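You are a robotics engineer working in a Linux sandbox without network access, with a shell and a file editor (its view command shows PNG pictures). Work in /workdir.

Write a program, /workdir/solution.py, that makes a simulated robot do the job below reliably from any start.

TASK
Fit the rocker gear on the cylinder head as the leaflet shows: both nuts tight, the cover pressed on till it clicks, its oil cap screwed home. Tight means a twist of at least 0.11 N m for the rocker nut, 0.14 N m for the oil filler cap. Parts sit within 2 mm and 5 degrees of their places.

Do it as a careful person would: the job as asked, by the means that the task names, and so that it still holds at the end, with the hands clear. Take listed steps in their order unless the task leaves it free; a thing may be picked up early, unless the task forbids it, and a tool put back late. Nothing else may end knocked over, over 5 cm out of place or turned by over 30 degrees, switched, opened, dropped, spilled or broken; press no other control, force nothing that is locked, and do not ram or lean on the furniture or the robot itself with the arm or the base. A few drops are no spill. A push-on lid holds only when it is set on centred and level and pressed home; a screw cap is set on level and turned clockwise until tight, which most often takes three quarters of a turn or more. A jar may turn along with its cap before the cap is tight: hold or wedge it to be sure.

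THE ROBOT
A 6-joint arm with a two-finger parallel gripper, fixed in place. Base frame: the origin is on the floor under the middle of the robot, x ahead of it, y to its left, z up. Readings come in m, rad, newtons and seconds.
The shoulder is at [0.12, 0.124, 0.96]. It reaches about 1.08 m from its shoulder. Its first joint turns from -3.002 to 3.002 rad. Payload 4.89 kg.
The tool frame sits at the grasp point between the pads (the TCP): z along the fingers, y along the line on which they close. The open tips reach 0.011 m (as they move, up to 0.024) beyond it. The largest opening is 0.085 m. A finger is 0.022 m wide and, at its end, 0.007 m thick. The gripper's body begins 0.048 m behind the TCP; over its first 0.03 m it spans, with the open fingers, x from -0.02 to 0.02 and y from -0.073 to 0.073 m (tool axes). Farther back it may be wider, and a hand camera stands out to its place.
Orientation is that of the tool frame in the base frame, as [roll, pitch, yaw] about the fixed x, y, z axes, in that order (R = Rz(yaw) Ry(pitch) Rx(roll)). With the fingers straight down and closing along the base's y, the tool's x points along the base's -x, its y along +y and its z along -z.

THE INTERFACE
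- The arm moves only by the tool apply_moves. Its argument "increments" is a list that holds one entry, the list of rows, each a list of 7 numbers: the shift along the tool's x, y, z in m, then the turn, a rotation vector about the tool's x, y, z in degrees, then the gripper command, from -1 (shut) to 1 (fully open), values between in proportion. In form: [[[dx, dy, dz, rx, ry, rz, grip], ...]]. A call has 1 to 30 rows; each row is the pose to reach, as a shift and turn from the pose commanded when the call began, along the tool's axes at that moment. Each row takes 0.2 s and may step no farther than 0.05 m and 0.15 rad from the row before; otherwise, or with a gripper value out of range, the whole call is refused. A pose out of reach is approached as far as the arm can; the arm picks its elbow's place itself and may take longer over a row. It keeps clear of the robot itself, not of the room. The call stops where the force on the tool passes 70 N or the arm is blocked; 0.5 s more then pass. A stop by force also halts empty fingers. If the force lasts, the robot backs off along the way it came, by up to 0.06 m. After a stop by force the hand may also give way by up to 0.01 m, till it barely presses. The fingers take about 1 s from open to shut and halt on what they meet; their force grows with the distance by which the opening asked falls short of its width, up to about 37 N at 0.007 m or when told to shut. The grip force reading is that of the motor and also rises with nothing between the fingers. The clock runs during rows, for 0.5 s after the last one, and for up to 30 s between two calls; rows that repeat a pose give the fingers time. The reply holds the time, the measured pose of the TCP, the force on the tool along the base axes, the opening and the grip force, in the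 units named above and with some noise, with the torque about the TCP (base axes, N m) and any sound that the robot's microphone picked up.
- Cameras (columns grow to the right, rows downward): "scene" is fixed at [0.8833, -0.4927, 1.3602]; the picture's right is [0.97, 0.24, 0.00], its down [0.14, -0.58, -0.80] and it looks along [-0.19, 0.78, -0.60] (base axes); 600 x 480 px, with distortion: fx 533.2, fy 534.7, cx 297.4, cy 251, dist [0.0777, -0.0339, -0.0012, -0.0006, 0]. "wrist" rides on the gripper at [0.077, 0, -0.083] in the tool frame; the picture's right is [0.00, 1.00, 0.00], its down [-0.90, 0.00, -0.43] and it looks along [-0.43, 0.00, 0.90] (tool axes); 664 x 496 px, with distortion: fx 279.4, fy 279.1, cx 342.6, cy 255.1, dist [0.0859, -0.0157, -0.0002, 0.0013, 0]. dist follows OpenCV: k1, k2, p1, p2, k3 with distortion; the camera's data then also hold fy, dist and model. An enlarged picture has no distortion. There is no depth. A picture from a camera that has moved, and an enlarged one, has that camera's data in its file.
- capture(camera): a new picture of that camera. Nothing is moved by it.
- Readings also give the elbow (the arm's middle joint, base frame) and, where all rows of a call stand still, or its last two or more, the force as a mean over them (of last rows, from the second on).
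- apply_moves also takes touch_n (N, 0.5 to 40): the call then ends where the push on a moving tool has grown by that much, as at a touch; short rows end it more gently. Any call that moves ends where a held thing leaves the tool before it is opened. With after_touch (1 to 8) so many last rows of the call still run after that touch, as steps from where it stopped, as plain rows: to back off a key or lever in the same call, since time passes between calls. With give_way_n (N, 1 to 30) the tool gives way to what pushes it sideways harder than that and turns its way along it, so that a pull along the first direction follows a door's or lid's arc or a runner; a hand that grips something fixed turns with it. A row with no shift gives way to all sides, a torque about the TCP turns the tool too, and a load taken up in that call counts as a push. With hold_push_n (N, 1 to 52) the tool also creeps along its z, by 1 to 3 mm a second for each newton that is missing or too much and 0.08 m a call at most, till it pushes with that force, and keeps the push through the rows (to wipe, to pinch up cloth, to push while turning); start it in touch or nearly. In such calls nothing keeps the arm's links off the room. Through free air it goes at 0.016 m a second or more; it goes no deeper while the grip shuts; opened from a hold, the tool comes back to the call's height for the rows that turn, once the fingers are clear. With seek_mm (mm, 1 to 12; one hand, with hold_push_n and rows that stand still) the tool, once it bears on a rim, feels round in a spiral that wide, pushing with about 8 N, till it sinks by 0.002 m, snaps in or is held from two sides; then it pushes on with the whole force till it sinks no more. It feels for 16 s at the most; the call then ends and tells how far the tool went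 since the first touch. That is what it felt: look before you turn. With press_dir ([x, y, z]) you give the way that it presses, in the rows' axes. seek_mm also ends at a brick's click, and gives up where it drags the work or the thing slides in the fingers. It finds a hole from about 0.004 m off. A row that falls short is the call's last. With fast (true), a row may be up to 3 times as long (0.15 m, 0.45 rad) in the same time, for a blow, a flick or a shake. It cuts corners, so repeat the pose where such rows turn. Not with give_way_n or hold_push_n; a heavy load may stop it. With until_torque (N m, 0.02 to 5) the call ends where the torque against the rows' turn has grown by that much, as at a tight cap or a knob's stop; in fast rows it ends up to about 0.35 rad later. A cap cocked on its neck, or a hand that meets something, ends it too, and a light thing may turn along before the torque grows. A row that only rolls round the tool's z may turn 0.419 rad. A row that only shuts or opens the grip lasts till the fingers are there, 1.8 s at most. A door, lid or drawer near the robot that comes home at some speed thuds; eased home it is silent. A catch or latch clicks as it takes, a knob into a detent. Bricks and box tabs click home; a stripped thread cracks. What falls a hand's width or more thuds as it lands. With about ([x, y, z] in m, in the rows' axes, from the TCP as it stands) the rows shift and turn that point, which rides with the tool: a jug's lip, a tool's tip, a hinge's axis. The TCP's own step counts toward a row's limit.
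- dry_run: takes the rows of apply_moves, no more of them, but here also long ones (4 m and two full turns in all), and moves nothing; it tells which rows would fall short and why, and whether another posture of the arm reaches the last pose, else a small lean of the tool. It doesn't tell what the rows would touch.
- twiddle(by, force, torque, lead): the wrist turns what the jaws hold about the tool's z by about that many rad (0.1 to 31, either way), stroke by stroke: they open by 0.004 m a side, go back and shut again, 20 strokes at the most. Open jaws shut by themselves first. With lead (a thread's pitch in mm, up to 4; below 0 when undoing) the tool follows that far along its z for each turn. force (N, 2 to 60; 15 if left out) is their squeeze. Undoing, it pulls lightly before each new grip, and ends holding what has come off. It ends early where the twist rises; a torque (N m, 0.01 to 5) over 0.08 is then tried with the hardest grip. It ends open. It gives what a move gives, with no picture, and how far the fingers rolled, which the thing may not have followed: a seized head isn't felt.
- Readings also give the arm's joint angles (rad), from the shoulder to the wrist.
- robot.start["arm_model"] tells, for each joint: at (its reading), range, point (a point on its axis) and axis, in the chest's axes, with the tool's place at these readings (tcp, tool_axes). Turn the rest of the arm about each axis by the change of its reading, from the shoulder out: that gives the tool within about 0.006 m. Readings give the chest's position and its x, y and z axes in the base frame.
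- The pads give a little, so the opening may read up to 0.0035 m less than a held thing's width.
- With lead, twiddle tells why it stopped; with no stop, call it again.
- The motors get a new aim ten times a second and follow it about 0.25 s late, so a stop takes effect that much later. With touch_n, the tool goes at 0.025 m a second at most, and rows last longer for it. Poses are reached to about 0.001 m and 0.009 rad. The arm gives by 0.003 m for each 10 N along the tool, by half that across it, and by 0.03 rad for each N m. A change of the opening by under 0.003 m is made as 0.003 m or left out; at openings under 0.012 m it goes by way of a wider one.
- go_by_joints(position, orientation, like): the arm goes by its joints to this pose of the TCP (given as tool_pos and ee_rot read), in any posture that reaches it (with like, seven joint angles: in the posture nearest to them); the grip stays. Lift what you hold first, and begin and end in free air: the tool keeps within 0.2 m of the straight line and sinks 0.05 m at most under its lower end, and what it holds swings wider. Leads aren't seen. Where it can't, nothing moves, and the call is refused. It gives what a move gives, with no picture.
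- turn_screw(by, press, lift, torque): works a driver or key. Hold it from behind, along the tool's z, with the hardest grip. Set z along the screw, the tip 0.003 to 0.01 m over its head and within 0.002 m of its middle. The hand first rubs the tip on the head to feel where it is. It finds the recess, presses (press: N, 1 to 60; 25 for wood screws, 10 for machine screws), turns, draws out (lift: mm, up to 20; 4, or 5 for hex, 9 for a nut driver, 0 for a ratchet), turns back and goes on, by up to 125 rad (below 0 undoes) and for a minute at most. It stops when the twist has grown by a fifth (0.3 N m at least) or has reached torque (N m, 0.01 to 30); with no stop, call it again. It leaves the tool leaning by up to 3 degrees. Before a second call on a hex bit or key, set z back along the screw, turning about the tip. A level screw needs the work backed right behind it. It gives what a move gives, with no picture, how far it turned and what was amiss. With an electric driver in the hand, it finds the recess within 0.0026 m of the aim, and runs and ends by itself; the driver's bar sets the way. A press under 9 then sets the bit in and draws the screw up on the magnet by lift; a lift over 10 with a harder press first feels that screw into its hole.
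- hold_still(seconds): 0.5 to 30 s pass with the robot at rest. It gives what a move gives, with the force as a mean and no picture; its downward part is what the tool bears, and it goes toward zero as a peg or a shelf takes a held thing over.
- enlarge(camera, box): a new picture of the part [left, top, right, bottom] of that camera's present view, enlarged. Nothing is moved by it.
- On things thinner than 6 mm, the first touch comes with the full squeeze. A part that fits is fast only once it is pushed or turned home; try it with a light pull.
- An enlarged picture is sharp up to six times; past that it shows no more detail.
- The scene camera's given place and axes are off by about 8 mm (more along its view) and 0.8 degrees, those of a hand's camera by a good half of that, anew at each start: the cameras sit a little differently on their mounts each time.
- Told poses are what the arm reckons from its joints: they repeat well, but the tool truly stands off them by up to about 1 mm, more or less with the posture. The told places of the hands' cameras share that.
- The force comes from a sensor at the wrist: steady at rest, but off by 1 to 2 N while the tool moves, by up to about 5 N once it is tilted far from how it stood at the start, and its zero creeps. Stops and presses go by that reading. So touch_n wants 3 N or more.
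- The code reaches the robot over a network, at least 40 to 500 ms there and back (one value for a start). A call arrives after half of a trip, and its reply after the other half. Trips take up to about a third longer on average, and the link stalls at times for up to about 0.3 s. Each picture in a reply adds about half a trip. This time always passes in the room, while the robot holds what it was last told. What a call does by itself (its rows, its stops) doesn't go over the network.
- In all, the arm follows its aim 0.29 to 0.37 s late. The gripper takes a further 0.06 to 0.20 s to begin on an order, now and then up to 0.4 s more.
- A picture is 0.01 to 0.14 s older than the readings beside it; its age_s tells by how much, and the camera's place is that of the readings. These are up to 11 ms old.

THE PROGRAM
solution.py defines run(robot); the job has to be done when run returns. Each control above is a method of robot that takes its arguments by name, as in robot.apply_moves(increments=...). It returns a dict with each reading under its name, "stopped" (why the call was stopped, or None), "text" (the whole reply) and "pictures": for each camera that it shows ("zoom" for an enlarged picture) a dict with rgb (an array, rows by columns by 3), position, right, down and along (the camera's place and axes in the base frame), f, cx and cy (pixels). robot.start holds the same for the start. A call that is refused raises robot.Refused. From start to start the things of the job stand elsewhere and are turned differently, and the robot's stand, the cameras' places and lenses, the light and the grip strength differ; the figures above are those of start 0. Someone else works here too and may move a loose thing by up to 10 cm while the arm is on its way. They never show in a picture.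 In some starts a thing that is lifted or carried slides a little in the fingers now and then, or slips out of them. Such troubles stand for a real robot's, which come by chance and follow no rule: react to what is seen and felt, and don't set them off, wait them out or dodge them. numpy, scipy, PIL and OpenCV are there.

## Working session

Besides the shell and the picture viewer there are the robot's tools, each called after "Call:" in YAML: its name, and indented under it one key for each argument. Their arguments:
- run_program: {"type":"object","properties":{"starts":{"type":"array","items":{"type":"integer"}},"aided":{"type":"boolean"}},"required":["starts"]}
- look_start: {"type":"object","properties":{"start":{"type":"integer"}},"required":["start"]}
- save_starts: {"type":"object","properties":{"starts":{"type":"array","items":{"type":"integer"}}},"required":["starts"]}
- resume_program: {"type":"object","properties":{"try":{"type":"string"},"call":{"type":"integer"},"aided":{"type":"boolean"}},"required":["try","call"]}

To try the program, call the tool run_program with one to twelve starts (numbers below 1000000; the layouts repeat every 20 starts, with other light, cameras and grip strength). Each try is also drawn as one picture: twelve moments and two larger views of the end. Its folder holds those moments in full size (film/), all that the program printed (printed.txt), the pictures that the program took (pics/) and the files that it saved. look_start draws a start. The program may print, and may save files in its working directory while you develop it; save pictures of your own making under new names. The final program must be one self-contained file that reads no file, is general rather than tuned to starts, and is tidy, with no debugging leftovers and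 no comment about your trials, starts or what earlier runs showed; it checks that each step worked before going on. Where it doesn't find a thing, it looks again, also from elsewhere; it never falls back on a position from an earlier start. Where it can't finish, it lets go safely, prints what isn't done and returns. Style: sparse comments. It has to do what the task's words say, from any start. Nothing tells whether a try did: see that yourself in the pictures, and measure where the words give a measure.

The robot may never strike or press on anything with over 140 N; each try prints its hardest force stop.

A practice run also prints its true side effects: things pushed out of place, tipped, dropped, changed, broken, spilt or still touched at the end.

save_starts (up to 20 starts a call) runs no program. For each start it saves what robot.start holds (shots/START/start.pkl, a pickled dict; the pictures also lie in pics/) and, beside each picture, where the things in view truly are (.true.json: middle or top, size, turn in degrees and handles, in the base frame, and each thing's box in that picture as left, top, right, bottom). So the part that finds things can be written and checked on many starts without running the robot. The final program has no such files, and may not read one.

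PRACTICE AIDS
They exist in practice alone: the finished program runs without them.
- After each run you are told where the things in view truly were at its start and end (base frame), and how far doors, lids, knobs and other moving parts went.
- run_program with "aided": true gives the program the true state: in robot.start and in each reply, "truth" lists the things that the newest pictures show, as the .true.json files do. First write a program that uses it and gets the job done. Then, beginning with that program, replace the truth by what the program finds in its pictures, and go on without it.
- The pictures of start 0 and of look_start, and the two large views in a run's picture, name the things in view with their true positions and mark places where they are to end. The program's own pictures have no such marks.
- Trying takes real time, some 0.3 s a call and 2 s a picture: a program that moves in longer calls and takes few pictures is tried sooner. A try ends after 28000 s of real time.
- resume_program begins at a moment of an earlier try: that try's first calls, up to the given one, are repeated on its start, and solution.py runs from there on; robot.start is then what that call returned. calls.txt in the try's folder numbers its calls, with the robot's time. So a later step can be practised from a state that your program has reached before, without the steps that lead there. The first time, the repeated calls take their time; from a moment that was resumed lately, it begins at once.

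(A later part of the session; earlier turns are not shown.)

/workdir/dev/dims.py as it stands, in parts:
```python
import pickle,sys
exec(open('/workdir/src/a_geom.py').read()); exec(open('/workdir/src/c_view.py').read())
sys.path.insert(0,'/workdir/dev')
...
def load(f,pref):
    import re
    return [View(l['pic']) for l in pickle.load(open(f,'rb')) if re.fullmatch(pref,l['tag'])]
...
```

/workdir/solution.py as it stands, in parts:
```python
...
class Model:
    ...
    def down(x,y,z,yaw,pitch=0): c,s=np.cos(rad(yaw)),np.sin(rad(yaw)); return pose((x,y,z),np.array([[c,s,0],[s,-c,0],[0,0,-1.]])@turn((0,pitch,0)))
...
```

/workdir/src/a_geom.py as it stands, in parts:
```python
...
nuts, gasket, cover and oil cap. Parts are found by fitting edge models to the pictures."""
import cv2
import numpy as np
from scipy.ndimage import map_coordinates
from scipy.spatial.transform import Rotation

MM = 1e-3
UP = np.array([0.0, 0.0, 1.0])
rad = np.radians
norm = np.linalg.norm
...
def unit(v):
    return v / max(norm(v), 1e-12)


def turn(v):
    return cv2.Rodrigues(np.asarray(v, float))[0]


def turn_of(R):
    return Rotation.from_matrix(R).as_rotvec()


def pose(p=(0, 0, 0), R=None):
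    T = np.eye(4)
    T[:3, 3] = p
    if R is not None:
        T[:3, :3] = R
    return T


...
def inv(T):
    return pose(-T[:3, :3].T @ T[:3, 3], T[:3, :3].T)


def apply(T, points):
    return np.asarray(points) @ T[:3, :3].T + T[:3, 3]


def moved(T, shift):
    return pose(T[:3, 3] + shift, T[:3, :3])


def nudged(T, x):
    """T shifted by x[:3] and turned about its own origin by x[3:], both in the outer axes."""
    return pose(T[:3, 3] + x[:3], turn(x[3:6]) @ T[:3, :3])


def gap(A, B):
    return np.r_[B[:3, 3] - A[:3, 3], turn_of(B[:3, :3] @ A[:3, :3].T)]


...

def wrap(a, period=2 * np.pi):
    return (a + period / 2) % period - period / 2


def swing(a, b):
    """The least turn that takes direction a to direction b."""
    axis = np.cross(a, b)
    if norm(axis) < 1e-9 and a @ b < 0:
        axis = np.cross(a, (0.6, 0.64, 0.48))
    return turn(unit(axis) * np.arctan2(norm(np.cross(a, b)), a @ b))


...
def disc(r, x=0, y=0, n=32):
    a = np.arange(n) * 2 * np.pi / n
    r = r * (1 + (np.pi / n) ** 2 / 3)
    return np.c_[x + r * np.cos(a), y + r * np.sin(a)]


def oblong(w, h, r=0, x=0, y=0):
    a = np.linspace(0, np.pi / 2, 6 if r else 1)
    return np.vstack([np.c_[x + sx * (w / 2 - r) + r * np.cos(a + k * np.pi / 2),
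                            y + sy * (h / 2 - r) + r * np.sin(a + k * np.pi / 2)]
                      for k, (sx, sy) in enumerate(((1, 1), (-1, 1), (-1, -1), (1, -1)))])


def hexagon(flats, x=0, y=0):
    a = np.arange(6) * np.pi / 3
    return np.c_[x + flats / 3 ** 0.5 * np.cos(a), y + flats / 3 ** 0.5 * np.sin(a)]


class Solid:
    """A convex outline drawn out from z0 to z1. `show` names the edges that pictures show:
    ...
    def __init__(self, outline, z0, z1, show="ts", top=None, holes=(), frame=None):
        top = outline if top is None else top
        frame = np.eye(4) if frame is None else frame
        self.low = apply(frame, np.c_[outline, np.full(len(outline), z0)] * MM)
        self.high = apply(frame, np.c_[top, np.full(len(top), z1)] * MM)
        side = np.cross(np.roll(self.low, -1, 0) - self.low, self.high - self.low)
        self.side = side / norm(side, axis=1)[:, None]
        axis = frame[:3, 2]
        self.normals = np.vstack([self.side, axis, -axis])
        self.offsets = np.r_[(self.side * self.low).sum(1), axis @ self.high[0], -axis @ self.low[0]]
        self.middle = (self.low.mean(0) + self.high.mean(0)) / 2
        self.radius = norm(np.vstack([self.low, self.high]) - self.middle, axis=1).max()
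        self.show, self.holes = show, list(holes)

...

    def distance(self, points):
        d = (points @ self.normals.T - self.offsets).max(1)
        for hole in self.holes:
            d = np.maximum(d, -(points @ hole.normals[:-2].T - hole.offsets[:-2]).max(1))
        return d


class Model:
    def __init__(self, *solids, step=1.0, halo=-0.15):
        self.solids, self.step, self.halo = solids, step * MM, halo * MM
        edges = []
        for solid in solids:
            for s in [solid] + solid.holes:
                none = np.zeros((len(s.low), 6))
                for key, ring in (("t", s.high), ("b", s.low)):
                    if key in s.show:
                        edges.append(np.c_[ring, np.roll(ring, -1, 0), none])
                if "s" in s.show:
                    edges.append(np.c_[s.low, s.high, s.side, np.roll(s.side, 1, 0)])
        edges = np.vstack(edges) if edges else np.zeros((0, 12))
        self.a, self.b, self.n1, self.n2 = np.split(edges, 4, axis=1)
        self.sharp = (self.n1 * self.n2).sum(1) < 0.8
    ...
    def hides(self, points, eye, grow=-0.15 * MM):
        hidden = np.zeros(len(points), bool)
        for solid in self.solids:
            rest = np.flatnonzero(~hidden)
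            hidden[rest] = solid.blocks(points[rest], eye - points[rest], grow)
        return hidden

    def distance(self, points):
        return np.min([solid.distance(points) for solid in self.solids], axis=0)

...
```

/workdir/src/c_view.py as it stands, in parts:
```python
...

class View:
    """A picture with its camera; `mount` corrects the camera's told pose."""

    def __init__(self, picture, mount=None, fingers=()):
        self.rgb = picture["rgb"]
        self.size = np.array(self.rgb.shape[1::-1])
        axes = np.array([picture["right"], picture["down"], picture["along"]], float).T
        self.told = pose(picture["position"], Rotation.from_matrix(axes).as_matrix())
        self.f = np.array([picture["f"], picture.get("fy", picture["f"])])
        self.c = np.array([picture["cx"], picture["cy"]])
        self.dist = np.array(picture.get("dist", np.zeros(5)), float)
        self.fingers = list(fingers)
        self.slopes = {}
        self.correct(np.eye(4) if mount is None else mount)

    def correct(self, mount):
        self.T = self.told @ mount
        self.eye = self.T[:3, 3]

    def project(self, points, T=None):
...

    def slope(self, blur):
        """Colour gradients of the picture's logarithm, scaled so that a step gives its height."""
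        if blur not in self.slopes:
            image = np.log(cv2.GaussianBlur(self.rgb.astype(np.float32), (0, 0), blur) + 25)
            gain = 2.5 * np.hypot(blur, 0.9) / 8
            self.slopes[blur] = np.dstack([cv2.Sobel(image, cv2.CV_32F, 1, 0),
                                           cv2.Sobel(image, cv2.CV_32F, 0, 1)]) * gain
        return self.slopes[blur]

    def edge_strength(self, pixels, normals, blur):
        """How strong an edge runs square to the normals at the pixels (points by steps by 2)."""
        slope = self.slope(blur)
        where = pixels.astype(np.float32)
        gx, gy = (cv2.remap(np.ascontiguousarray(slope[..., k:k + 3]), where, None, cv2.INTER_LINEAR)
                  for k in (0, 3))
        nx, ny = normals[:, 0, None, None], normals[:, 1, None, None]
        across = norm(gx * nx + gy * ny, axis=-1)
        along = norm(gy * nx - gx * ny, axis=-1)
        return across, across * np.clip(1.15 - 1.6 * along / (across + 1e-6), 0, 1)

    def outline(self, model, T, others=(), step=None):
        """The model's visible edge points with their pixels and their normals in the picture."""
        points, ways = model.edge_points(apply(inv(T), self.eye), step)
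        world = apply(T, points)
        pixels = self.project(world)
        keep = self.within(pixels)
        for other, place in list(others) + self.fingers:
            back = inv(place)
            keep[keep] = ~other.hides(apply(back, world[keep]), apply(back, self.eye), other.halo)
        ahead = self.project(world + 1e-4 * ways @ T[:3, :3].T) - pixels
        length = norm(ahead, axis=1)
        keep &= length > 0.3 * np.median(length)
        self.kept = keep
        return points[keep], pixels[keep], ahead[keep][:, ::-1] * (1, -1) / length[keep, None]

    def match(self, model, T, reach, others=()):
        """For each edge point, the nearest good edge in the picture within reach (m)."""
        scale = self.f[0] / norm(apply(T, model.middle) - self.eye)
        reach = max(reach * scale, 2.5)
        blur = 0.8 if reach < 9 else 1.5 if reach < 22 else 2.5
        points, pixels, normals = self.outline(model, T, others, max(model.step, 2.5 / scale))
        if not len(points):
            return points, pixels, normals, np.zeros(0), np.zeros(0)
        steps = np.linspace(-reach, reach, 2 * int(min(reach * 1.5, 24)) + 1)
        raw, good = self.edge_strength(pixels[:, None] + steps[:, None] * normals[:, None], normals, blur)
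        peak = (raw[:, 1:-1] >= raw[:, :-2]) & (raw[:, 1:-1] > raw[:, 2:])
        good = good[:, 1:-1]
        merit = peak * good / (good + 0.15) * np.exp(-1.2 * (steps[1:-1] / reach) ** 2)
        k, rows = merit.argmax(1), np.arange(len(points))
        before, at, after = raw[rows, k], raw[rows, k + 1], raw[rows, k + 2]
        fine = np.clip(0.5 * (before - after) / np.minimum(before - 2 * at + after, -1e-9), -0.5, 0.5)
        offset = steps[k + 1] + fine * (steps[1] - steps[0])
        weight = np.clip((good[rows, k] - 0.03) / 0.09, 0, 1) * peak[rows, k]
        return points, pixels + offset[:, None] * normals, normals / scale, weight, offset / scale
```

View /tmp/m1.png

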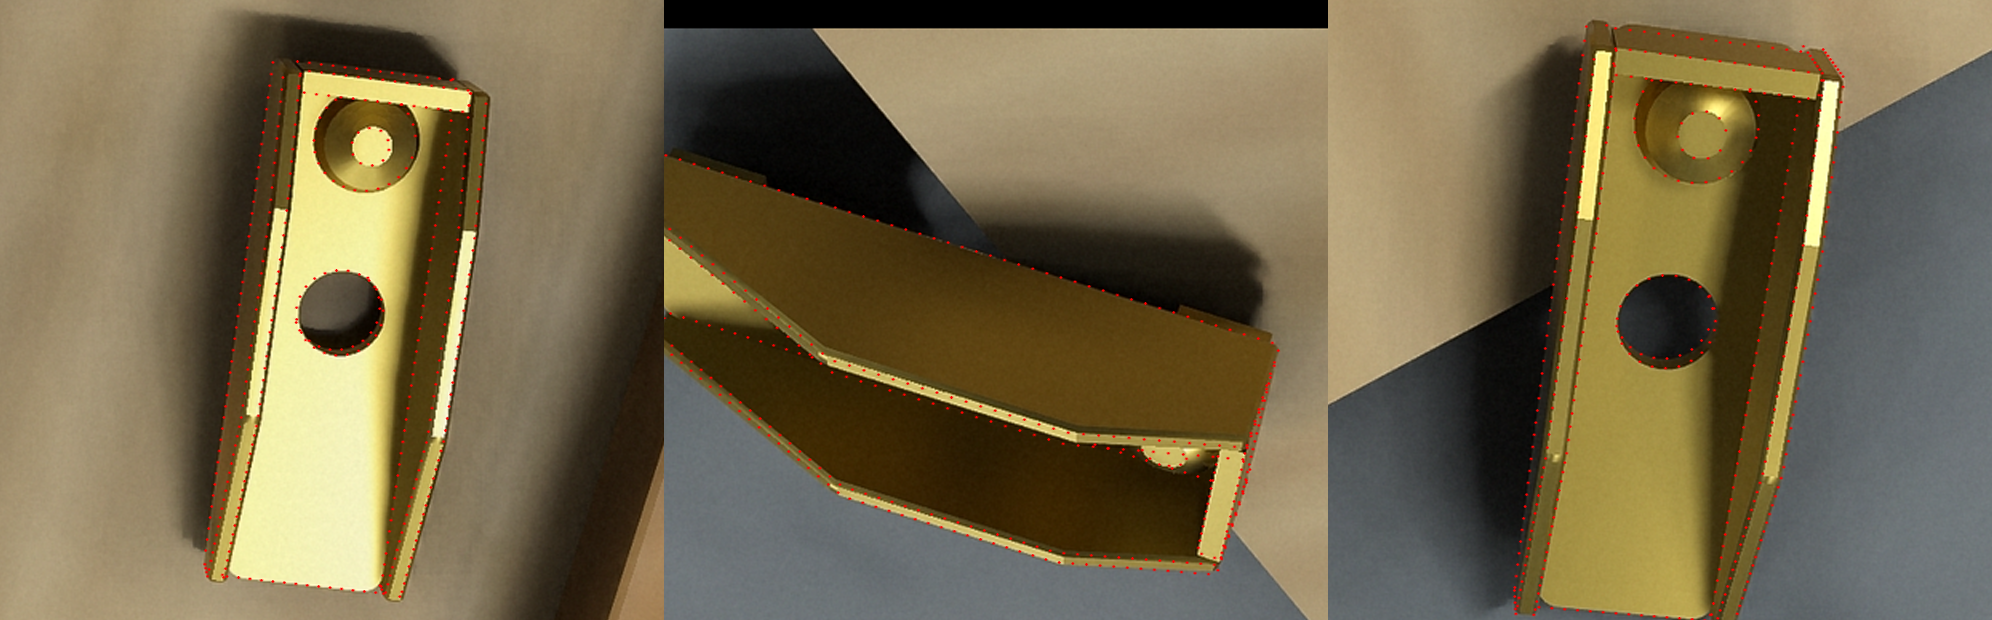

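```bash
cd /workdir; python3 - <<'EOF'
s=open('src/a_geom.py').read()
s=s.replace('''import cv2
import numpy as np
from scipy.ndimage import map_coordinates
''','''from collections import namedtuple
from functools import lru_cache

import cv2
import numpy as np
''')
s=s.replace('''        return d


class Model:''','''        return d

    def skin(self, step):
        """Points all over the surface, about step apart."""
        def between(a, b):
            return np.linspace(a, b, int(np.ceil(norm(b - a, axis=-1).max() / step)) + 1)

        rings = np.r_[between(self.low, self.high),
                      between(self.low, self.low * 0 + self.low.mean(0)),
                      between(self.high, self.high * 0 + self.high.mean(0))]
        points = between(rings, np.roll(rings, 1, 1)).reshape(-1, 3)
        points = points[np.unique(np.round(points / step * 1.5), axis=0, return_index=True)[1]]
        points = np.r_[points, self.low, self.high]
        return points[self.distance(points) < 1e-5]


class Model:''')
s=s.replace('''    def distance(self, points):
        return np.min([solid.distance(points) for solid in self.solids], axis=0)
''','''    def distance(self, points, far):
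        """Each point's distance from the model, or far where it is more than that."""
        d = np.full(len(points), far)
        for solid in self.solids:
            near = ((points > solid.least - far) & (points < solid.most + far)).all(1)
            if near.any():
                d[near] = np.minimum(d[near], solid.distance(points[near]))
        return d

    @lru_cache(None)
    def skin(self, step=4.0):
        return np.vstack([solid.skin(step * MM) for solid in self.solids])
''')
s=s.replace('''        self.middle = (self.low.mean(0) + self.high.mean(0)) / 2
        self.radius = norm(np.vstack([self.low, self.high]) - self.middle, axis=1).max()
''','''        corners = np.r_[self.low, self.high]
        self.least, self.most = corners.min(0), corners.max(0)
        self.middle, self.radius = (self.least + self.most) / 2, norm(self.most - self.least) / 2
''')
s=s.replace('''def wrap(a,''','''def angle(a, b):
    return np.arctan2(norm(np.cross(a, b)), a @ b)


def wrap(a,''').replace("np.arctan2(norm(np.cross(a, b)), a @ b))","angle(a, b))")
open('src/a_geom.py','w').write(s)
EOF
cat > src/b_parts.py <<'EOF'


# ---------------------------------------------------------------- the things and the hand

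SIDEWAYS = pose(R=np.array([[0, 0, 1], [1, 0, 0], [0, 1, 0.0]]))
STUD_TOP, RIM_TOP, BOARD_THICKNESS = 116, 71, 12


def head_model():
    solids = [Solid(oblong(160, 132, 8), 0, 8, "t"), Solid(oblong(112, 98, 10), 8, 60, "t"),
              Solid(oblong(92, 78, 7), 60, RIM_TOP, "tb", holes=[Solid(oblong(86, 72, 4), 60, RIM_TOP, "t")]),
              Solid(oblong(12, 40, 0, 0, -65), 26, 40, "")]
    for x in (-22, 22):
        solids += [Solid(disc(3.8, x, 3), 66, STUD_TOP - 1, "s"),
                   Solid(disc(3.8, x, 3), STUD_TOP - 1, STUD_TOP, "t", top=disc(2.8, x, 3)),
                   Solid(disc(7.4, x, 3), 60, 65.8, "t"),
                   Solid(disc(11, x, -21), 85, 87.5, "t"), Solid(disc(10, x, -21, 12), 60, 85, ""),
                   Solid(disc(3.1, x, -21), 87.5, 94, "t"), Solid(disc(4, x, 23), 59, 60.01, "t"),
                   Solid(oblong(11.7, 4.6, 0, x, 30.6), 60, 65.7, "t")]
    return Model(*solids, step=2)


def board_model():
    solids = [Solid(oblong(730, 340), -BOARD_THICKNESS, 0, "t"), Solid(oblong(730, 10, 0, 0, 165), 0, 18, "t")]
    solids += [Solid(oblong(28, 28, 2, x, -105), 0, 30, "t") for x in (-300, -245)]
    solids += [Solid(disc(7, x, -20, 12), 0, 8, "") for x in (150, 210)]
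    solids += [Solid(oblong(8, 44, 0, -165 + x, -105), 0, 10, "") for x in (-11, 11)]
    solids += [Solid(oblong(8, 109, 0, -225 + x, 45), 0, 10, "") for x in (-28, 28)]
    return Model(*solids, step=6)


def arm_model():
    wall = np.array([(-28.8, 2.8), (25, 2.8), (25, 12.8), (11.2, 16.5), (-8.5, 16.5), (-28.8, 7.5)])
    return Model(Solid(oblong(16.7, 54, 0, 0, -2), 2.8, 5.05, "t", holes=[Solid(disc(4.35), 2.8, 5.05, "tb")]),
                 Solid(wall, 8.37, 10, "tb", frame=SIDEWAYS), Solid(wall, -10, -8.37, "tb", frame=SIDEWAYS),
                 Solid(oblong(16.7, 2.1, 0, 0, 23.95), 5.05, 12.5, "t"),
                 Solid(disc(5.2, 0, 18), 5.05, 9, "tb", top=disc(2, 0, 18)),
                 Solid(oblong(16, 10, 0, 0, 20), 0, 2.8, ""), Solid(oblong(16, 10, 0, 0, -24), 0, 2.8, ""), step=0.8)


def cover_model():
    return Model(Solid(oblong(111, 97, 14), 0, 2, "t"), Solid(oblong(97, 83, 7), 2, 64, "bs"),
                 Solid(oblong(97, 83, 7), 64, 66.8, "s", top=oblong(94.7, 80.7, 6)),
                 Solid(oblong(94.7, 80.7, 6), 66.8, 68, "s", top=oblong(89, 75, 3)),
                 Solid(disc(14.9), 68, 83, "sb"),
                 Solid(disc(14.9), 83, 84, "t", top=disc(14.1), holes=[Solid(disc(11.6), 83, 84, "t")]),
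                 *[Solid(oblong(66, 3, 0, 0, y), 68, 69, "t") for y in (-27, 27)], step=1.5)


HEAD, BOARD = head_model(), board_model()
ROOM = Model(Solid(oblong(3000, 3000), -200, -BOARD_THICKNESS, ""),
             Solid(oblong(900, 300, 0, 0, 338), -BOARD_THICKNESS, 270, "", top=oblong(900, 300, 0, 0, 535)))
PLATE = Model(Solid(oblong(64, 38, 5), 0, 3, "tb",
                    holes=[Solid(disc(4.25, x, y), 0, 3, "tb") for x in (-22, 22) for y in (-10, 10)]),
              Solid(oblong(3.8, 29.7, 1), 3, 18, "bs"),
              Solid(oblong(3.8, 29.7, 1), 18, 19, "t", top=oblong(1.8, 27.7, 0.3)))
ROD = Model(Solid(disc(2.9), 0, 0.6, "b", top=disc(3.47)), Solid(disc(3.47), 0.6, 79.4, "s"),
            Solid(disc(3.47), 79.4, 80, "t", top=disc(2.9)), step=0.7)
ARM = arm_model()
BALL = Model(Solid(disc(7.5), 3, 10, "ts", holes=[Solid(disc(4.25), 3, 10, "t")]),
             Solid(disc(5.5), 0, 3, "", top=disc(7.5)), step=0.5)
NUT = Model(Solid(hexagon(16), 3, 19, "tsb", holes=[Solid(disc(4.3), 0, 19, "t")]),
            Solid(disc(6.9), 0, 3, "bs", holes=[Solid(disc(4.3), 0, 19, "b")]), step=0.6)
GASKET = Model(Solid(oblong(111.3, 97.3, 14), 0, 3, "tb", holes=[Solid(oblong(93.2, 79.2, 5), 0, 3, "tb")]), step=2)
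COVER = cover_model()
CAP = Model(Solid(disc(19.2), 0, 16, "sb"), Solid(disc(19.2), 16, 16.8, "t", top=disc(17.9)))


def tip_of(opening):
    """How far the fingertips reach beyond the TCP."""
    return (np.sqrt(57.15 ** 2 - (opening / MM / 2 - 5.3) ** 2) - 32.9) * MM


@lru_cache(None)
def hand_model(opening_mm):
    o, t = opening_mm / 2, tip_of(opening_mm * MM) / MM
    solids = []
    for s in (-1, 1):
        def strip(width, y0, y1):
            return oblong(width, y1 - y0, 0, 0, s * (y0 + y1) / 2)

        solids += [Solid(strip(22, o, o + 6.5), t - 37, t, ""), Solid(strip(15, o + 6.5, o + 13), t - 37, t - 6, ""),
                   Solid(strip(28, o, o + 13), t - 50, t - 37, ""),
                   Solid(strip(15, o + 13, o + 26), t - 43, t - 37, "", top=strip(15, o + 13, o + 16)),
                   Solid(strip(28, 42, 63 + o / 4), -72 - o / 3, t - 43, "", top=strip(28, o + 13, o + 27)),
                   Solid(strip(38, 6, 20), -78, t - 50, "", top=strip(30, o, o + 13))]
    solids += [Solid(oblong(42, 82), -80, -47, "", top=oblong(40, 46)), Solid(disc(40, n=12), -260, -80, ""),
               Solid(oblong(26, 34, 0, -41, 0), -120, -79, ""), Solid(oblong(34, 28, 0, 83, 0), -112, -77, ""),
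               Solid(oblong(40, 14, 0, 55, 0), -122, -98, "")]
    return Model(*solids, halo=1.0)


@lru_cache(None)
def hand_skin(opening_mm):
    return np.vstack([s.skin(4 * MM if s.radius < 25 * MM else 9 * MM if s.radius < 80 * MM else 25 * MM)
                      for s in hand_model(opening_mm).solids])


Grasp = namedtuple("Grasp", "tool width lean cost")


def grasps(point, headings, width, depths, cost=0.0, leans=range(-170, 181, 10)):
    """Tool poses in a part's frame. The pads close on point along each heading, lean about that
    line, and reach depth beyond the point."""
    found = []
    for heading in rad(headings):
        across = np.array([np.cos(heading), np.sin(heading), 0])
        for lean in leans:
            along = turn(across * rad(lean)) @ -UP
            for k, depth in enumerate(depths):
                place = np.array(point) * MM + along * (depth * MM - tip_of(width * MM))
                found.append(Grasp(pose(place, np.c_[np.cross(across, along), across, along]), width * MM,
                                   lean, cost + 0.25 * k + 0.5 * min(abs(lean), 50) / 30))
    return found


class Kind:
    """turns: how often the part repeats about its axis, 0 if it is round. rests: the turns that
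    lay it on a side or upside down."""

    def __init__(self, name, model, turns, grips, rests=()):
        self.name, self.model, self.turns, self.grasps = name, model, turns, grips
        self.rests = [turn(rad(r)) for r in ((0, 0, 0),) + tuple(rests)]


ALL_ROUND = range(0, 360, 15)
ON_SIDE, UPSIDE_DOWN = (90, 0, 0), (180, 0, 0)
KINDS = {kind.name: kind for kind in (
    Kind("guide plate", PLATE, 2, [g for y in (-5, 5) for g in grasps((0, y, 13), (0, 180), 3.8, (5, 2))]),
    Kind("pushrod", ROD, 0, grasps((0, 0, 72), ALL_ROUND, 7, (4, 2)), [ON_SIDE]),
    Kind("rocker arm", ARM, 1, [g for y in (0, -7, 7, -14, 14)
                                for g in grasps((0, y, 10), (0, 180), 20, (5, 2, 0), abs(y) / 20)]),
    Kind("pivot ball", BALL, 0, grasps((0, 0, 7), ALL_ROUND, 15, (2.5,))),
    Kind("rocker nut", NUT, 6, grasps((0, 0, 12), range(30, 360, 60), 16, (5, 2, 0))
         + grasps((0, 0, 12), range(0, 360, 60), 18.4, (4, 2, 0), 1.0, [a for a in range(-170, 181, 10) if a]),
         [ON_SIDE, UPSIDE_DOWN]),
    Kind("gasket", GASKET, 2, [g for y in (-44.1, 44.1) for g in grasps((0, y, 1.5), (90, 270), 9, (1.5,), 0, [0])]),
    Kind("rocker cover", COVER, 2, grasps((0, 0, 78), ALL_ROUND, 29.8, (6, 4, 2), 0, range(-40, 41, 5))),
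    Kind("oil cap", CAP, 0, grasps((0, 0, 10), ALL_ROUND, 38.6, (5, 2, 0)), [UPSIDE_DOWN]))}
EOF
python3 - <<'EOF'
s=open('/workdir/src/c_view.py').read()
s=s.replace('''    def __init__(self, picture, mount=None, fingers=()):''','''    def __init__(self, picture, mount=None):''')
s=s.replace("self.fingers = list(fingers)\n        self.slopes = {}","self.tool, self.hand = None, []\n        self.slopes, self.maps = {}, {}")
s=s.replace("self.fingers:","self.hand:")
s=s.replace('''            self.slopes[blur] = np.dstack([cv2.Sobel(image, cv2.CV_32F, 1, 0),
                                           cv2.Sobel(image, cv2.CV_32F, 0, 1)]) * gain''','''            self.slopes[blur] = [cv2.Sobel(image, cv2.CV_32F, k, 1 - k) * np.float32(gain) for k in (1, 0)]''')
s=s.replace('''        slope = self.slope(blur)
        where = pixels.astype(np.float32)
        gx, gy = (cv2.remap(np.ascontiguousarray(slope[..., k:k + 3]), where, None, cv2.INTER_LINEAR)
                  for k in (0, 3))''','''        gx, gy = (cv2.remap(g, pixels.astype(np.float32), None, cv2.INTER_LINEAR) for g in self.slope(blur))''')
s=s.replace('''        for other, place in list(others) + self.hand:
            back = inv(place)
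            keep[keep] = ~other.hides(apply(back, world[keep]), apply(back, self.eye), other.halo)
''','''        keep[keep] = ~hidden(world[keep], self.eye, list(others) + self.hand)
''')
s=s.replace("keep &= length > 0.3 * np.median(length)","keep &= length > 0.3e-4 * self.scale(apply(T, model.middle))")
s=s.replace("scale = self.f[0] / norm(apply(T, model.middle) - self.eye)","scale = self.scale(apply(T, model.middle))")
s=s.replace('''    def slope(self, blur):''','''    def scale(self, point):
        return self.f[0] / max((point - self.eye) @ self.T[:3, 2], 0.02)

    def slope(self, blur):''')
s=s.replace('''class View:''','''def hidden(points, eye, things):
    hid = np.zeros(len(points), bool)
    for model, place in things:
        if hid.all():
            break
        back = inv(place)
        rest, origin = apply(back, points[~hid]), apply(back, eye)
        centre = rest.mean(0)
        ray = origin - centre
        nearest = centre + ray * np.clip((model.middle - centre) @ ray / (ray @ ray), 0, 1)
        if norm(nearest - model.middle) < model.radius + norm(rest - centre, axis=1).max():
            hid[~hid] = model.hides(rest, origin, model.halo)
    return hid


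class View:''')
s+='''
    def edge_maps(self, shrink):
        """For eight directions, where edges run that way, in the picture made smaller by shrink."""
        if shrink not in self.maps:
            size = np.round(self.size / shrink).astype(int)
            image = cv2.resize(self.rgb.astype(np.float32), tuple(size), interpolation=cv2.INTER_AREA)
            image = np.log(cv2.GaussianBlur(image, (0, 0), 0.6) + 25)
            gx, gy = (cv2.Scharr(image, cv2.CV_32F, k, 1 - k) / 14 for k in (1, 0))
            a, b = (gx * gx - gy * gy).sum(2), (2 * gx * gy).sum(2)
            height, way = np.sqrt(np.hypot(a, b)), np.arctan2(b, a)
            height = np.maximum(height - 0.5 * cv2.blur(height, (5, 5)) - 0.015, 0)
            height = height / (height + 0.06)
            maps = np.zeros((8, size[1] + 2, size[0] + 2), np.float32)
            for k in range(8):
                m = height * np.maximum(np.cos(way - k * np.pi / 4), 0).astype(np.float32) ** 2
                m = cv2.GaussianBlur(cv2.dilate(m, np.ones((3, 3))), (0, 0), 0.9)
                maps[k, 1:-1, 1:-1] = m - 0.6 * cv2.blur(m, (17, 17))
            self.maps[shrink] = maps, size / self.size
        return self.maps[shrink]

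    def slide(self, model, T, shifts, grain, others):
        """The summed edge evidence for the model at each shift, and the number of points summed."""
        middle = apply(T, model.middle)
        maps, zoom = self.edge_maps(max(1.0, round(grain * self.scale(middle) / 0.75) / 2))
        _, pixels, normals = self.outline(model, T, others, max(model.length.sum() / 260, grain))
        moves = np.rint((self.project(middle + shifts) - self.project(middle)) * zoom).astype(int)
        pixels = np.rint((pixels + 0.5) * zoom + 0.5).astype(int)
        way = np.rint(np.arctan2(normals[:, 1], normals[:, 0]) * 8 / np.pi).astype(int) % 8
        u = np.clip(pixels[:, 0, None] + moves[:, 0], 0, maps.shape[2] - 1)
        v = np.clip(pixels[:, 1, None] + moves[:, 1], 0, maps.shape[1] - 1)
        return maps[way[:, None], v, u].sum(0), len(pixels)


Fit = namedtuple("Fit", "T quality points")


def spread(shift, tilt, axes=np.eye(3)):
    """A pose's weight as a guess, from its errors along (mm) and about (degrees) the axes."""
    W = np.zeros((6, 6))
    W[:3, :3] = axes @ np.diag((np.ones(3) * shift * MM) ** -2.0) @ axes.T
    W[3:, 3:] = axes @ np.diag(rad(np.ones(3) * tilt) ** -2.0) @ axes.T
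    return W


FREE = spread(20, 30)


def edge_equations(view, model, T, reach, others):
    points, targets, normals, weight, offset = view.match(model, T, reach, others)
    world = apply(T, points)
    pixels = view.project(world)
    pull = np.stack([((view.project(world + d) - pixels) * normals).sum(1) for d in np.eye(3) * 1e-5], 1) / 1e-5
    near = max(0.25 * MM, 1.0 / view.scale(apply(T, model.middle)))
    good = (weight * np.exp(-0.5 * (offset / near) ** 2)).sum()
    return world, pull, offset, weight * min(1, 300 / max(len(points), 1)), good


def solve(J, offset, weight, reach, W, away):
    x = np.zeros(J.shape[1])
    for _ in range(4):
        w = weight / (1 + ((J @ x - offset) / (0.4 * reach)) ** 2) ** 2 / (0.2 * MM + 0.3 * reach) ** 2
        x = np.linalg.solve(J.T @ (J * w[:, None]) + W, J.T @ (w * offset) + W @ away)
    return x


def fit(model, T, views, W=FREE, others=(), reaches=(2, 1.4, 1, 0.7, 0.5, 0.4), guess=None):
    """Moves the model till its edges lie on those in the pictures; guess pulls with weight W."""
    guess = T if guess is None else guess
    for reach in np.array(reaches) * MM:
        world, pull, offset, weight, good = zip(*[edge_equations(v, model, T, reach, others) for v in views])
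        world, pull, offset, weight = map(np.concatenate, (world, pull, offset, weight))
        J = np.c_[pull, np.cross(world - T[:3, 3], pull)]
        T = nudged(T, solve(J, offset, weight, reach, W, gap(T, guess)))
    return Fit(T, sum(good) / max(len(world), 25), len(world))


def fit_mount(things, views, mount, reaches, free=None):
    """Fits the camera's true place on its mount to known things; with the weight `free`, the
    first thing's pose too."""
    things = list(things)
    start = things[0][1]
    W = np.zeros((12, 12))
    W[:6, :6], W[6:, 6:] = spread(0.01, 0.001) if free is None else free, spread(10, 1)
    for reach in np.array(reaches) * MM:
        rows, quality = [], []
        for view in views:
            view.correct(mount)
            for k, (model, T) in enumerate(things):
                world, pull, offset, weight, good = edge_equations(view, model, T, reach, things[:k] + things[k + 1:])
                axes = view.told[:3, :3]
                rows.append(np.c_[pull * (k == 0), np.cross(world - T[:3, 3], pull) * (k == 0),
                                  -pull @ axes, -np.cross(world - view.eye, pull) @ axes, offset, weight])
                if k == 0:
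                    quality.append(good / max(len(world), 25))
        rows = np.vstack(rows)
        x = solve(rows[:, :12], rows[:, 12], rows[:, 13], reach, W,
                  np.r_[gap(things[0][1], start), gap(mount, np.eye(4))])
        things[0], mount = (things[0][0], nudged(things[0][1], x[:6])), nudged(mount, x[6:])
    for view in views:
        view.correct(mount)
    return mount, things[0][1], quality


def grid(x, y, z, step, axes=np.eye(3)):
    """Shifts of up to x, y, z mm along the axes."""
    spans = [np.arange(-int(r / s), int(r / s) + 1) * s for r, s in zip((x, y, z), np.ones(3) * step)]
    return np.stack(np.meshgrid(*spans), -1).reshape(-1, 3) * MM @ axes.T


def search(model, poses, views, shifts, grain, others=(), keep=4):
    """The best of the poses, each at the shift where the pictures bear it out most."""
    found = []
    for T in poses:
        sums, counts = zip(*[view.slide(model, T, shifts, grain * MM, others) for view in views])
        score = sum(sums) / (sum(counts) + 12 * len(views))
        found.append((score.max(), moved(T, shifts[score.argmax()])))
    return sorted(found, key=lambda f: -f[0])[:keep]
'''
open('/workdir/src/c_view.py','w').write(s)
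EOF
cat > src/d_arm.py <<'EOF'


# ---------------------------------------------------------------- the arm

class Trouble(Exception):
    pass


class Dropped(Trouble):
    pass


CAMERA = pose((0.077, 0, -0.083), turn((0, -np.arcsin(0.43), 0)) @ turn((0, 0, np.pi / 2)))
WIDEST = 0.085
ROLL_LIMIT = 2.9
Posture = namedtuple("Posture", "stretch roll level joints")


class Arm:
    def __init__(self, robot):
        self.robot = robot
        model = robot.start["arm_model"]
        point, axis = np.array(model["point"]) + robot.start["chest position"], np.array(model["axis"])
        self.base = point[0]
        self.upper, self.fore = (norm(np.cross(point[b] - point[a], axis[1])) for a, b in ((1, 3), (3, 4)))
        self.side = (point[5] - point[0]) @ axis[1]
        self.wrist = abs((point[6] - point[5]) @ axis[5])
        self.hand = (np.add(model["tcp"], robot.start["chest position"]) - point[5]) @ axis[6]
        self.grip, self.holding = 1.0, False
        self.mount, self.scene_mount = np.eye(4), np.eye(4)
        self.lens, self.scene_lens = (View(robot.start["pictures"][name]) for name in ("wrist", "scene"))
        self.read(robot.start)
        self.aim = self.tool
        self.bias = self.lens.told[:3, 3] - (self.tool @ CAMERA)[:3, 3]

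    def read(self, reply):
        self.reply = reply
        self.tool = pose(reply["tool_pos"], Rotation.from_euler("xyz", reply["ee_rot"]).as_matrix())
        self.force, self.opening = np.array(reply["force"]), reply["opening"]
        return reply

    def posture(self, T):
        """For tool poses: the share of the arm's length that they need, the last joint's angle, the
        tool's x where that angle is zero, and the places of the wrist's joints."""
        z = T[..., :3, 2]
        knuckle = T[..., :3, 3] - self.hand * z
        d = knuckle - self.base
        reach = np.maximum(np.hypot(d[..., 0], d[..., 1]), self.side)
        heading = np.arctan2(d[..., 1], d[..., 0]) - np.arcsin(self.side / reach)
        hinge = np.stack([-np.sin(heading), np.cos(heading), 0 * heading], -1)
        level = np.cross(hinge, z)
        level = level / np.maximum(norm(level, axis=-1, keepdims=True), 1e-9)
        wrist = knuckle + self.wrist * level
        stretch = norm(wrist - self.side * hinge - self.base, axis=-1) / (self.upper + self.fore)
        roll = np.arctan2(-(T[..., :3, 1] * level).sum(-1), (T[..., :3, 0] * level).sum(-1))
        return Posture(stretch, roll, level, np.stack([knuckle, wrist, wrist - self.side * hinge], -2))

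    def strain(self, T):
        """What a tool pose costs; infinite where the arm can't take it."""
        stretch, roll, _, _ = self.posture(T)
        lean = np.arccos(np.clip(-T[..., 2, 2], -1, 1))
        cost = (0.6 * lean ** 2 + 0.03 * roll ** 2 + np.maximum(np.abs(roll) - 2.6, 0)
                + 25 * np.maximum(stretch - 0.965, 0))
        return np.where((stretch < 0.992) & (stretch > 0.25) & (np.abs(roll) < ROLL_LIMIT) & (lean < rad(56)), cost, np.inf)

    def rolled(self, place, z, roll):
        level = self.posture(pose(place, np.c_[z, z, z])).level
        x = turn(z * roll) @ level
        return pose(place, np.c_[x, np.cross(z, x), z])

    def within_reach(self, T):
        """T, drawn towards the robot as far as the arm needs."""
        inward = unit((self.base - T[:3, 3]) * (1, 1, 0))
        for _ in range(200):
            if self.posture(T).stretch < 0.994:
                break
            T = moved(T, inward * 0.003)
        return T

    def line(self, A, B, step=0.04):
        """Poses from A to B, turning the way that the last joint allows."""
        roll_a, roll_b = self.posture(A).roll, self.posture(B).roll
        lean = turn_of(swing(A[:3, 2], B[:3, 2]))
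        count = int(np.ceil(max(norm(B[:3, 3] - A[:3, 3]) / step, (abs(roll_b - roll_a) + norm(lean)) / 0.13, 1)))
        while True:
            poses = [self.rolled(A[:3, 3] + s * (B[:3, 3] - A[:3, 3]), turn(s * lean) @ A[:3, 2],
                                 roll_a + s * (roll_b - roll_a)) for s in np.arange(1, count + 1) / count]
            if max(norm(gap(a, b)[3:]) for a, b in zip([A] + poses, poses)) < 0.145:
                return poses
            count += 1 + count // 8

    def follow(self, poses, **options):
        """Sends the poses as rows. Returns whether a touch or a twist that was asked for ended it."""
        for k in range(0, len(poses), 30):
            steps = [inv(self.aim) @ T for T in poses[k:k + 30]]
            rows = [[float(v) for v in (*S[:3, 3], *np.degrees(turn_of(S[:3, :3])), self.grip)] for S in steps]
            reply = self.read(self.robot.apply_moves(increments=[rows], **options))
            self.aim = poses[k:k + 30][-1]
            off = gap(self.aim, self.tool)
            if reply["stopped"] or "hold_push_n" in options or "out of reach" in reply["text"]:
                self.aim = self.tool
            elif norm(self.force) < 4:
                self.aim = nudged(self.aim, 0.3 * off)
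            why = reply["stopped"] or ""
            if self.holding and ("left" in why or "slip" in why or "lost" in why):
                self.holding = False
                raise Dropped("the part left the fingers")
            if "as was asked" in why:
                return True
            if "hold_push_n" not in options and (why or "out of reach" in reply["text"]):
                raise Trouble("the arm was stopped: " + (why or "out of reach"))
        return False

    def go(self, *targets, step=0.04, rest=1, **options):
        poses = [self.aim]
        for T in targets:
            poses += [self.within_reach(P) for P in self.line(poses[-1], T, step)]
        return self.follow(poses[1:] + poses[-1:] * rest, **options)

    def shift(self, by, **options):
        return self.go(moved(self.aim, by), **options)

    def align(self, T, point, within=0.25 * MM, tries=5):
        """Goes to T, and corrects till the given point of the tool is right across the upright."""
        self.go(T, step=0.01, rest=2)
        for _ in range(tries):
            off = apply(T, point) - apply(self.tool, point)
            if norm(off[:2]) < within:
                break
            self.shift(0.8 * off, rest=2)

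    def jaws(self, opening):
        self.grip = float(np.clip(2 * opening / WIDEST - 1, -1, 1))
        self.follow([self.aim] * 3)

    def call(self, name, **arguments):
        reply = self.read(getattr(self.robot, name)(**arguments))
        self.aim = self.tool
        return reply

    def picture(self, points=None, camera="wrist", most=6):
        """A picture, enlarged to show the points if they are given."""
        wrist = camera == "wrist"
        lens, mount = (self.lens, self.mount) if wrist else (self.scene_lens, self.scene_mount)
        reply = None
        if points is not None:
            pixels = lens.project(points, (self.tool @ CAMERA if wrist else lens.told) @ mount)
            low, high = np.clip(pixels.min(0), 0, lens.size), np.clip(pixels.max(0), 0, lens.size)
            half = lens.size / 2 * max(((high - low) / lens.size).max() * 1.06, 1 / most)
            if half[0] < 0.42 * lens.size[0]:
                middle = np.clip((low + high) / 2, half, lens.size - half)
                reply = self.robot.enlarge(camera=camera, box=[int(v) for v in (*(middle - half), *(middle + half))])
        reply = reply or self.robot.capture(camera=camera)
        if "tool_pos" in reply:
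            self.read(reply)
        view = View(reply["pictures"].get("zoom") or reply["pictures"][camera])
        view.tool = self.tool
        if wrist:
            self.bias = 0.85 * self.bias + 0.15 * (view.told[:3, 3] - (self.tool @ CAMERA)[:3, 3])
            view.told = moved(view.told, -self.bias)
            view.tool = view.told @ inv(CAMERA)
        view.hand = [(hand_model(round(self.opening / MM)), view.tool)]
        view.correct(mount)
        return view
EOF
cat > dev/build.sh <<'EOF'
#!/bin/bash
# usage: dev/build.sh [extra dev files...]
cd /workdir; cat src/[a-z]_*.py "$@" > solution.py; python3 -m py_compile solution.py && wc -l solution.py
EOF
chmod +x dev/build.sh; cat > /tmp/a.py <<'EOF'
import time,pickle,types
t=time.time()
exec(''.join(open('/workdir/src/'+f).read() for f in ('a_geom.py','b_parts.py','c_view.py','d_arm.py')))
print(time.time()-t, len(hand_skin(20)), time.time()-t)
st=pickle.load(open('shots/0/start.pkl','rb'))
a=Arm(types.SimpleNamespace(start=st)); print(a.upper,a.fore,a.side,a.wrist,a.hand,a.bias,CAMERA.round(3))
for l in pickle.load(open('runs/004_start0/log.pkl','rb'))[:40:5]:
    P=a.posture(pose(l['p'],l['R'])); D=P.stretch*(a.upper+a.fore)
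    print(P.roll,l['q'][6],np.arccos((D*D-a.upper**2-a.fore**2)/2/a.upper/a.fore),l['q'][3])
for k in KINDS.values(): print(k.name,len(k.grasps),len(k.model.skin()))
EOF
python3 /tmp/a.py
```

```text
1.2488129138946533 2848 1.2640297412872314
0.4250391850322627 0.3919778204762646 0.13398324 0.09995904000000004 0.2420142700000002 [-0.00076617  0.00127318 -0.00055382] [[ 0.    -0.903 -0.43   0.077]
 [ 1.     0.     0.     0.   ]
 [ 0.    -0.43   0.903 -0.083]
 [ 0.     0.     0.     1.   ]]
-0.525414240298813 -0.525 1.3162876841672162 1.316
0.879059824100618 0.878 1.1543980914560577 1.155
0.29540261863691175 0.295 1.814493012102306 1.813
-1.2991934146094668 -1.3 1.3470465420666538 1.347
-1.9612508124143428 -1.962 1.503824047393027 1.504
-0.4430143724150691 -0.443 2.3476436567093275 2.347
1.1630330702066733 1.162 1.9254550472821097 1.927
-0.2752692464323885 -0.276 2.425365621777109 2.426
guide plate 288 908
pushrod 1728 380
rocker arm 1080 967
pivot ball 864 222
rocker nut 1278 238
gasket 4 884
rocker cover 1224 10970
oil cap 2592 607
```

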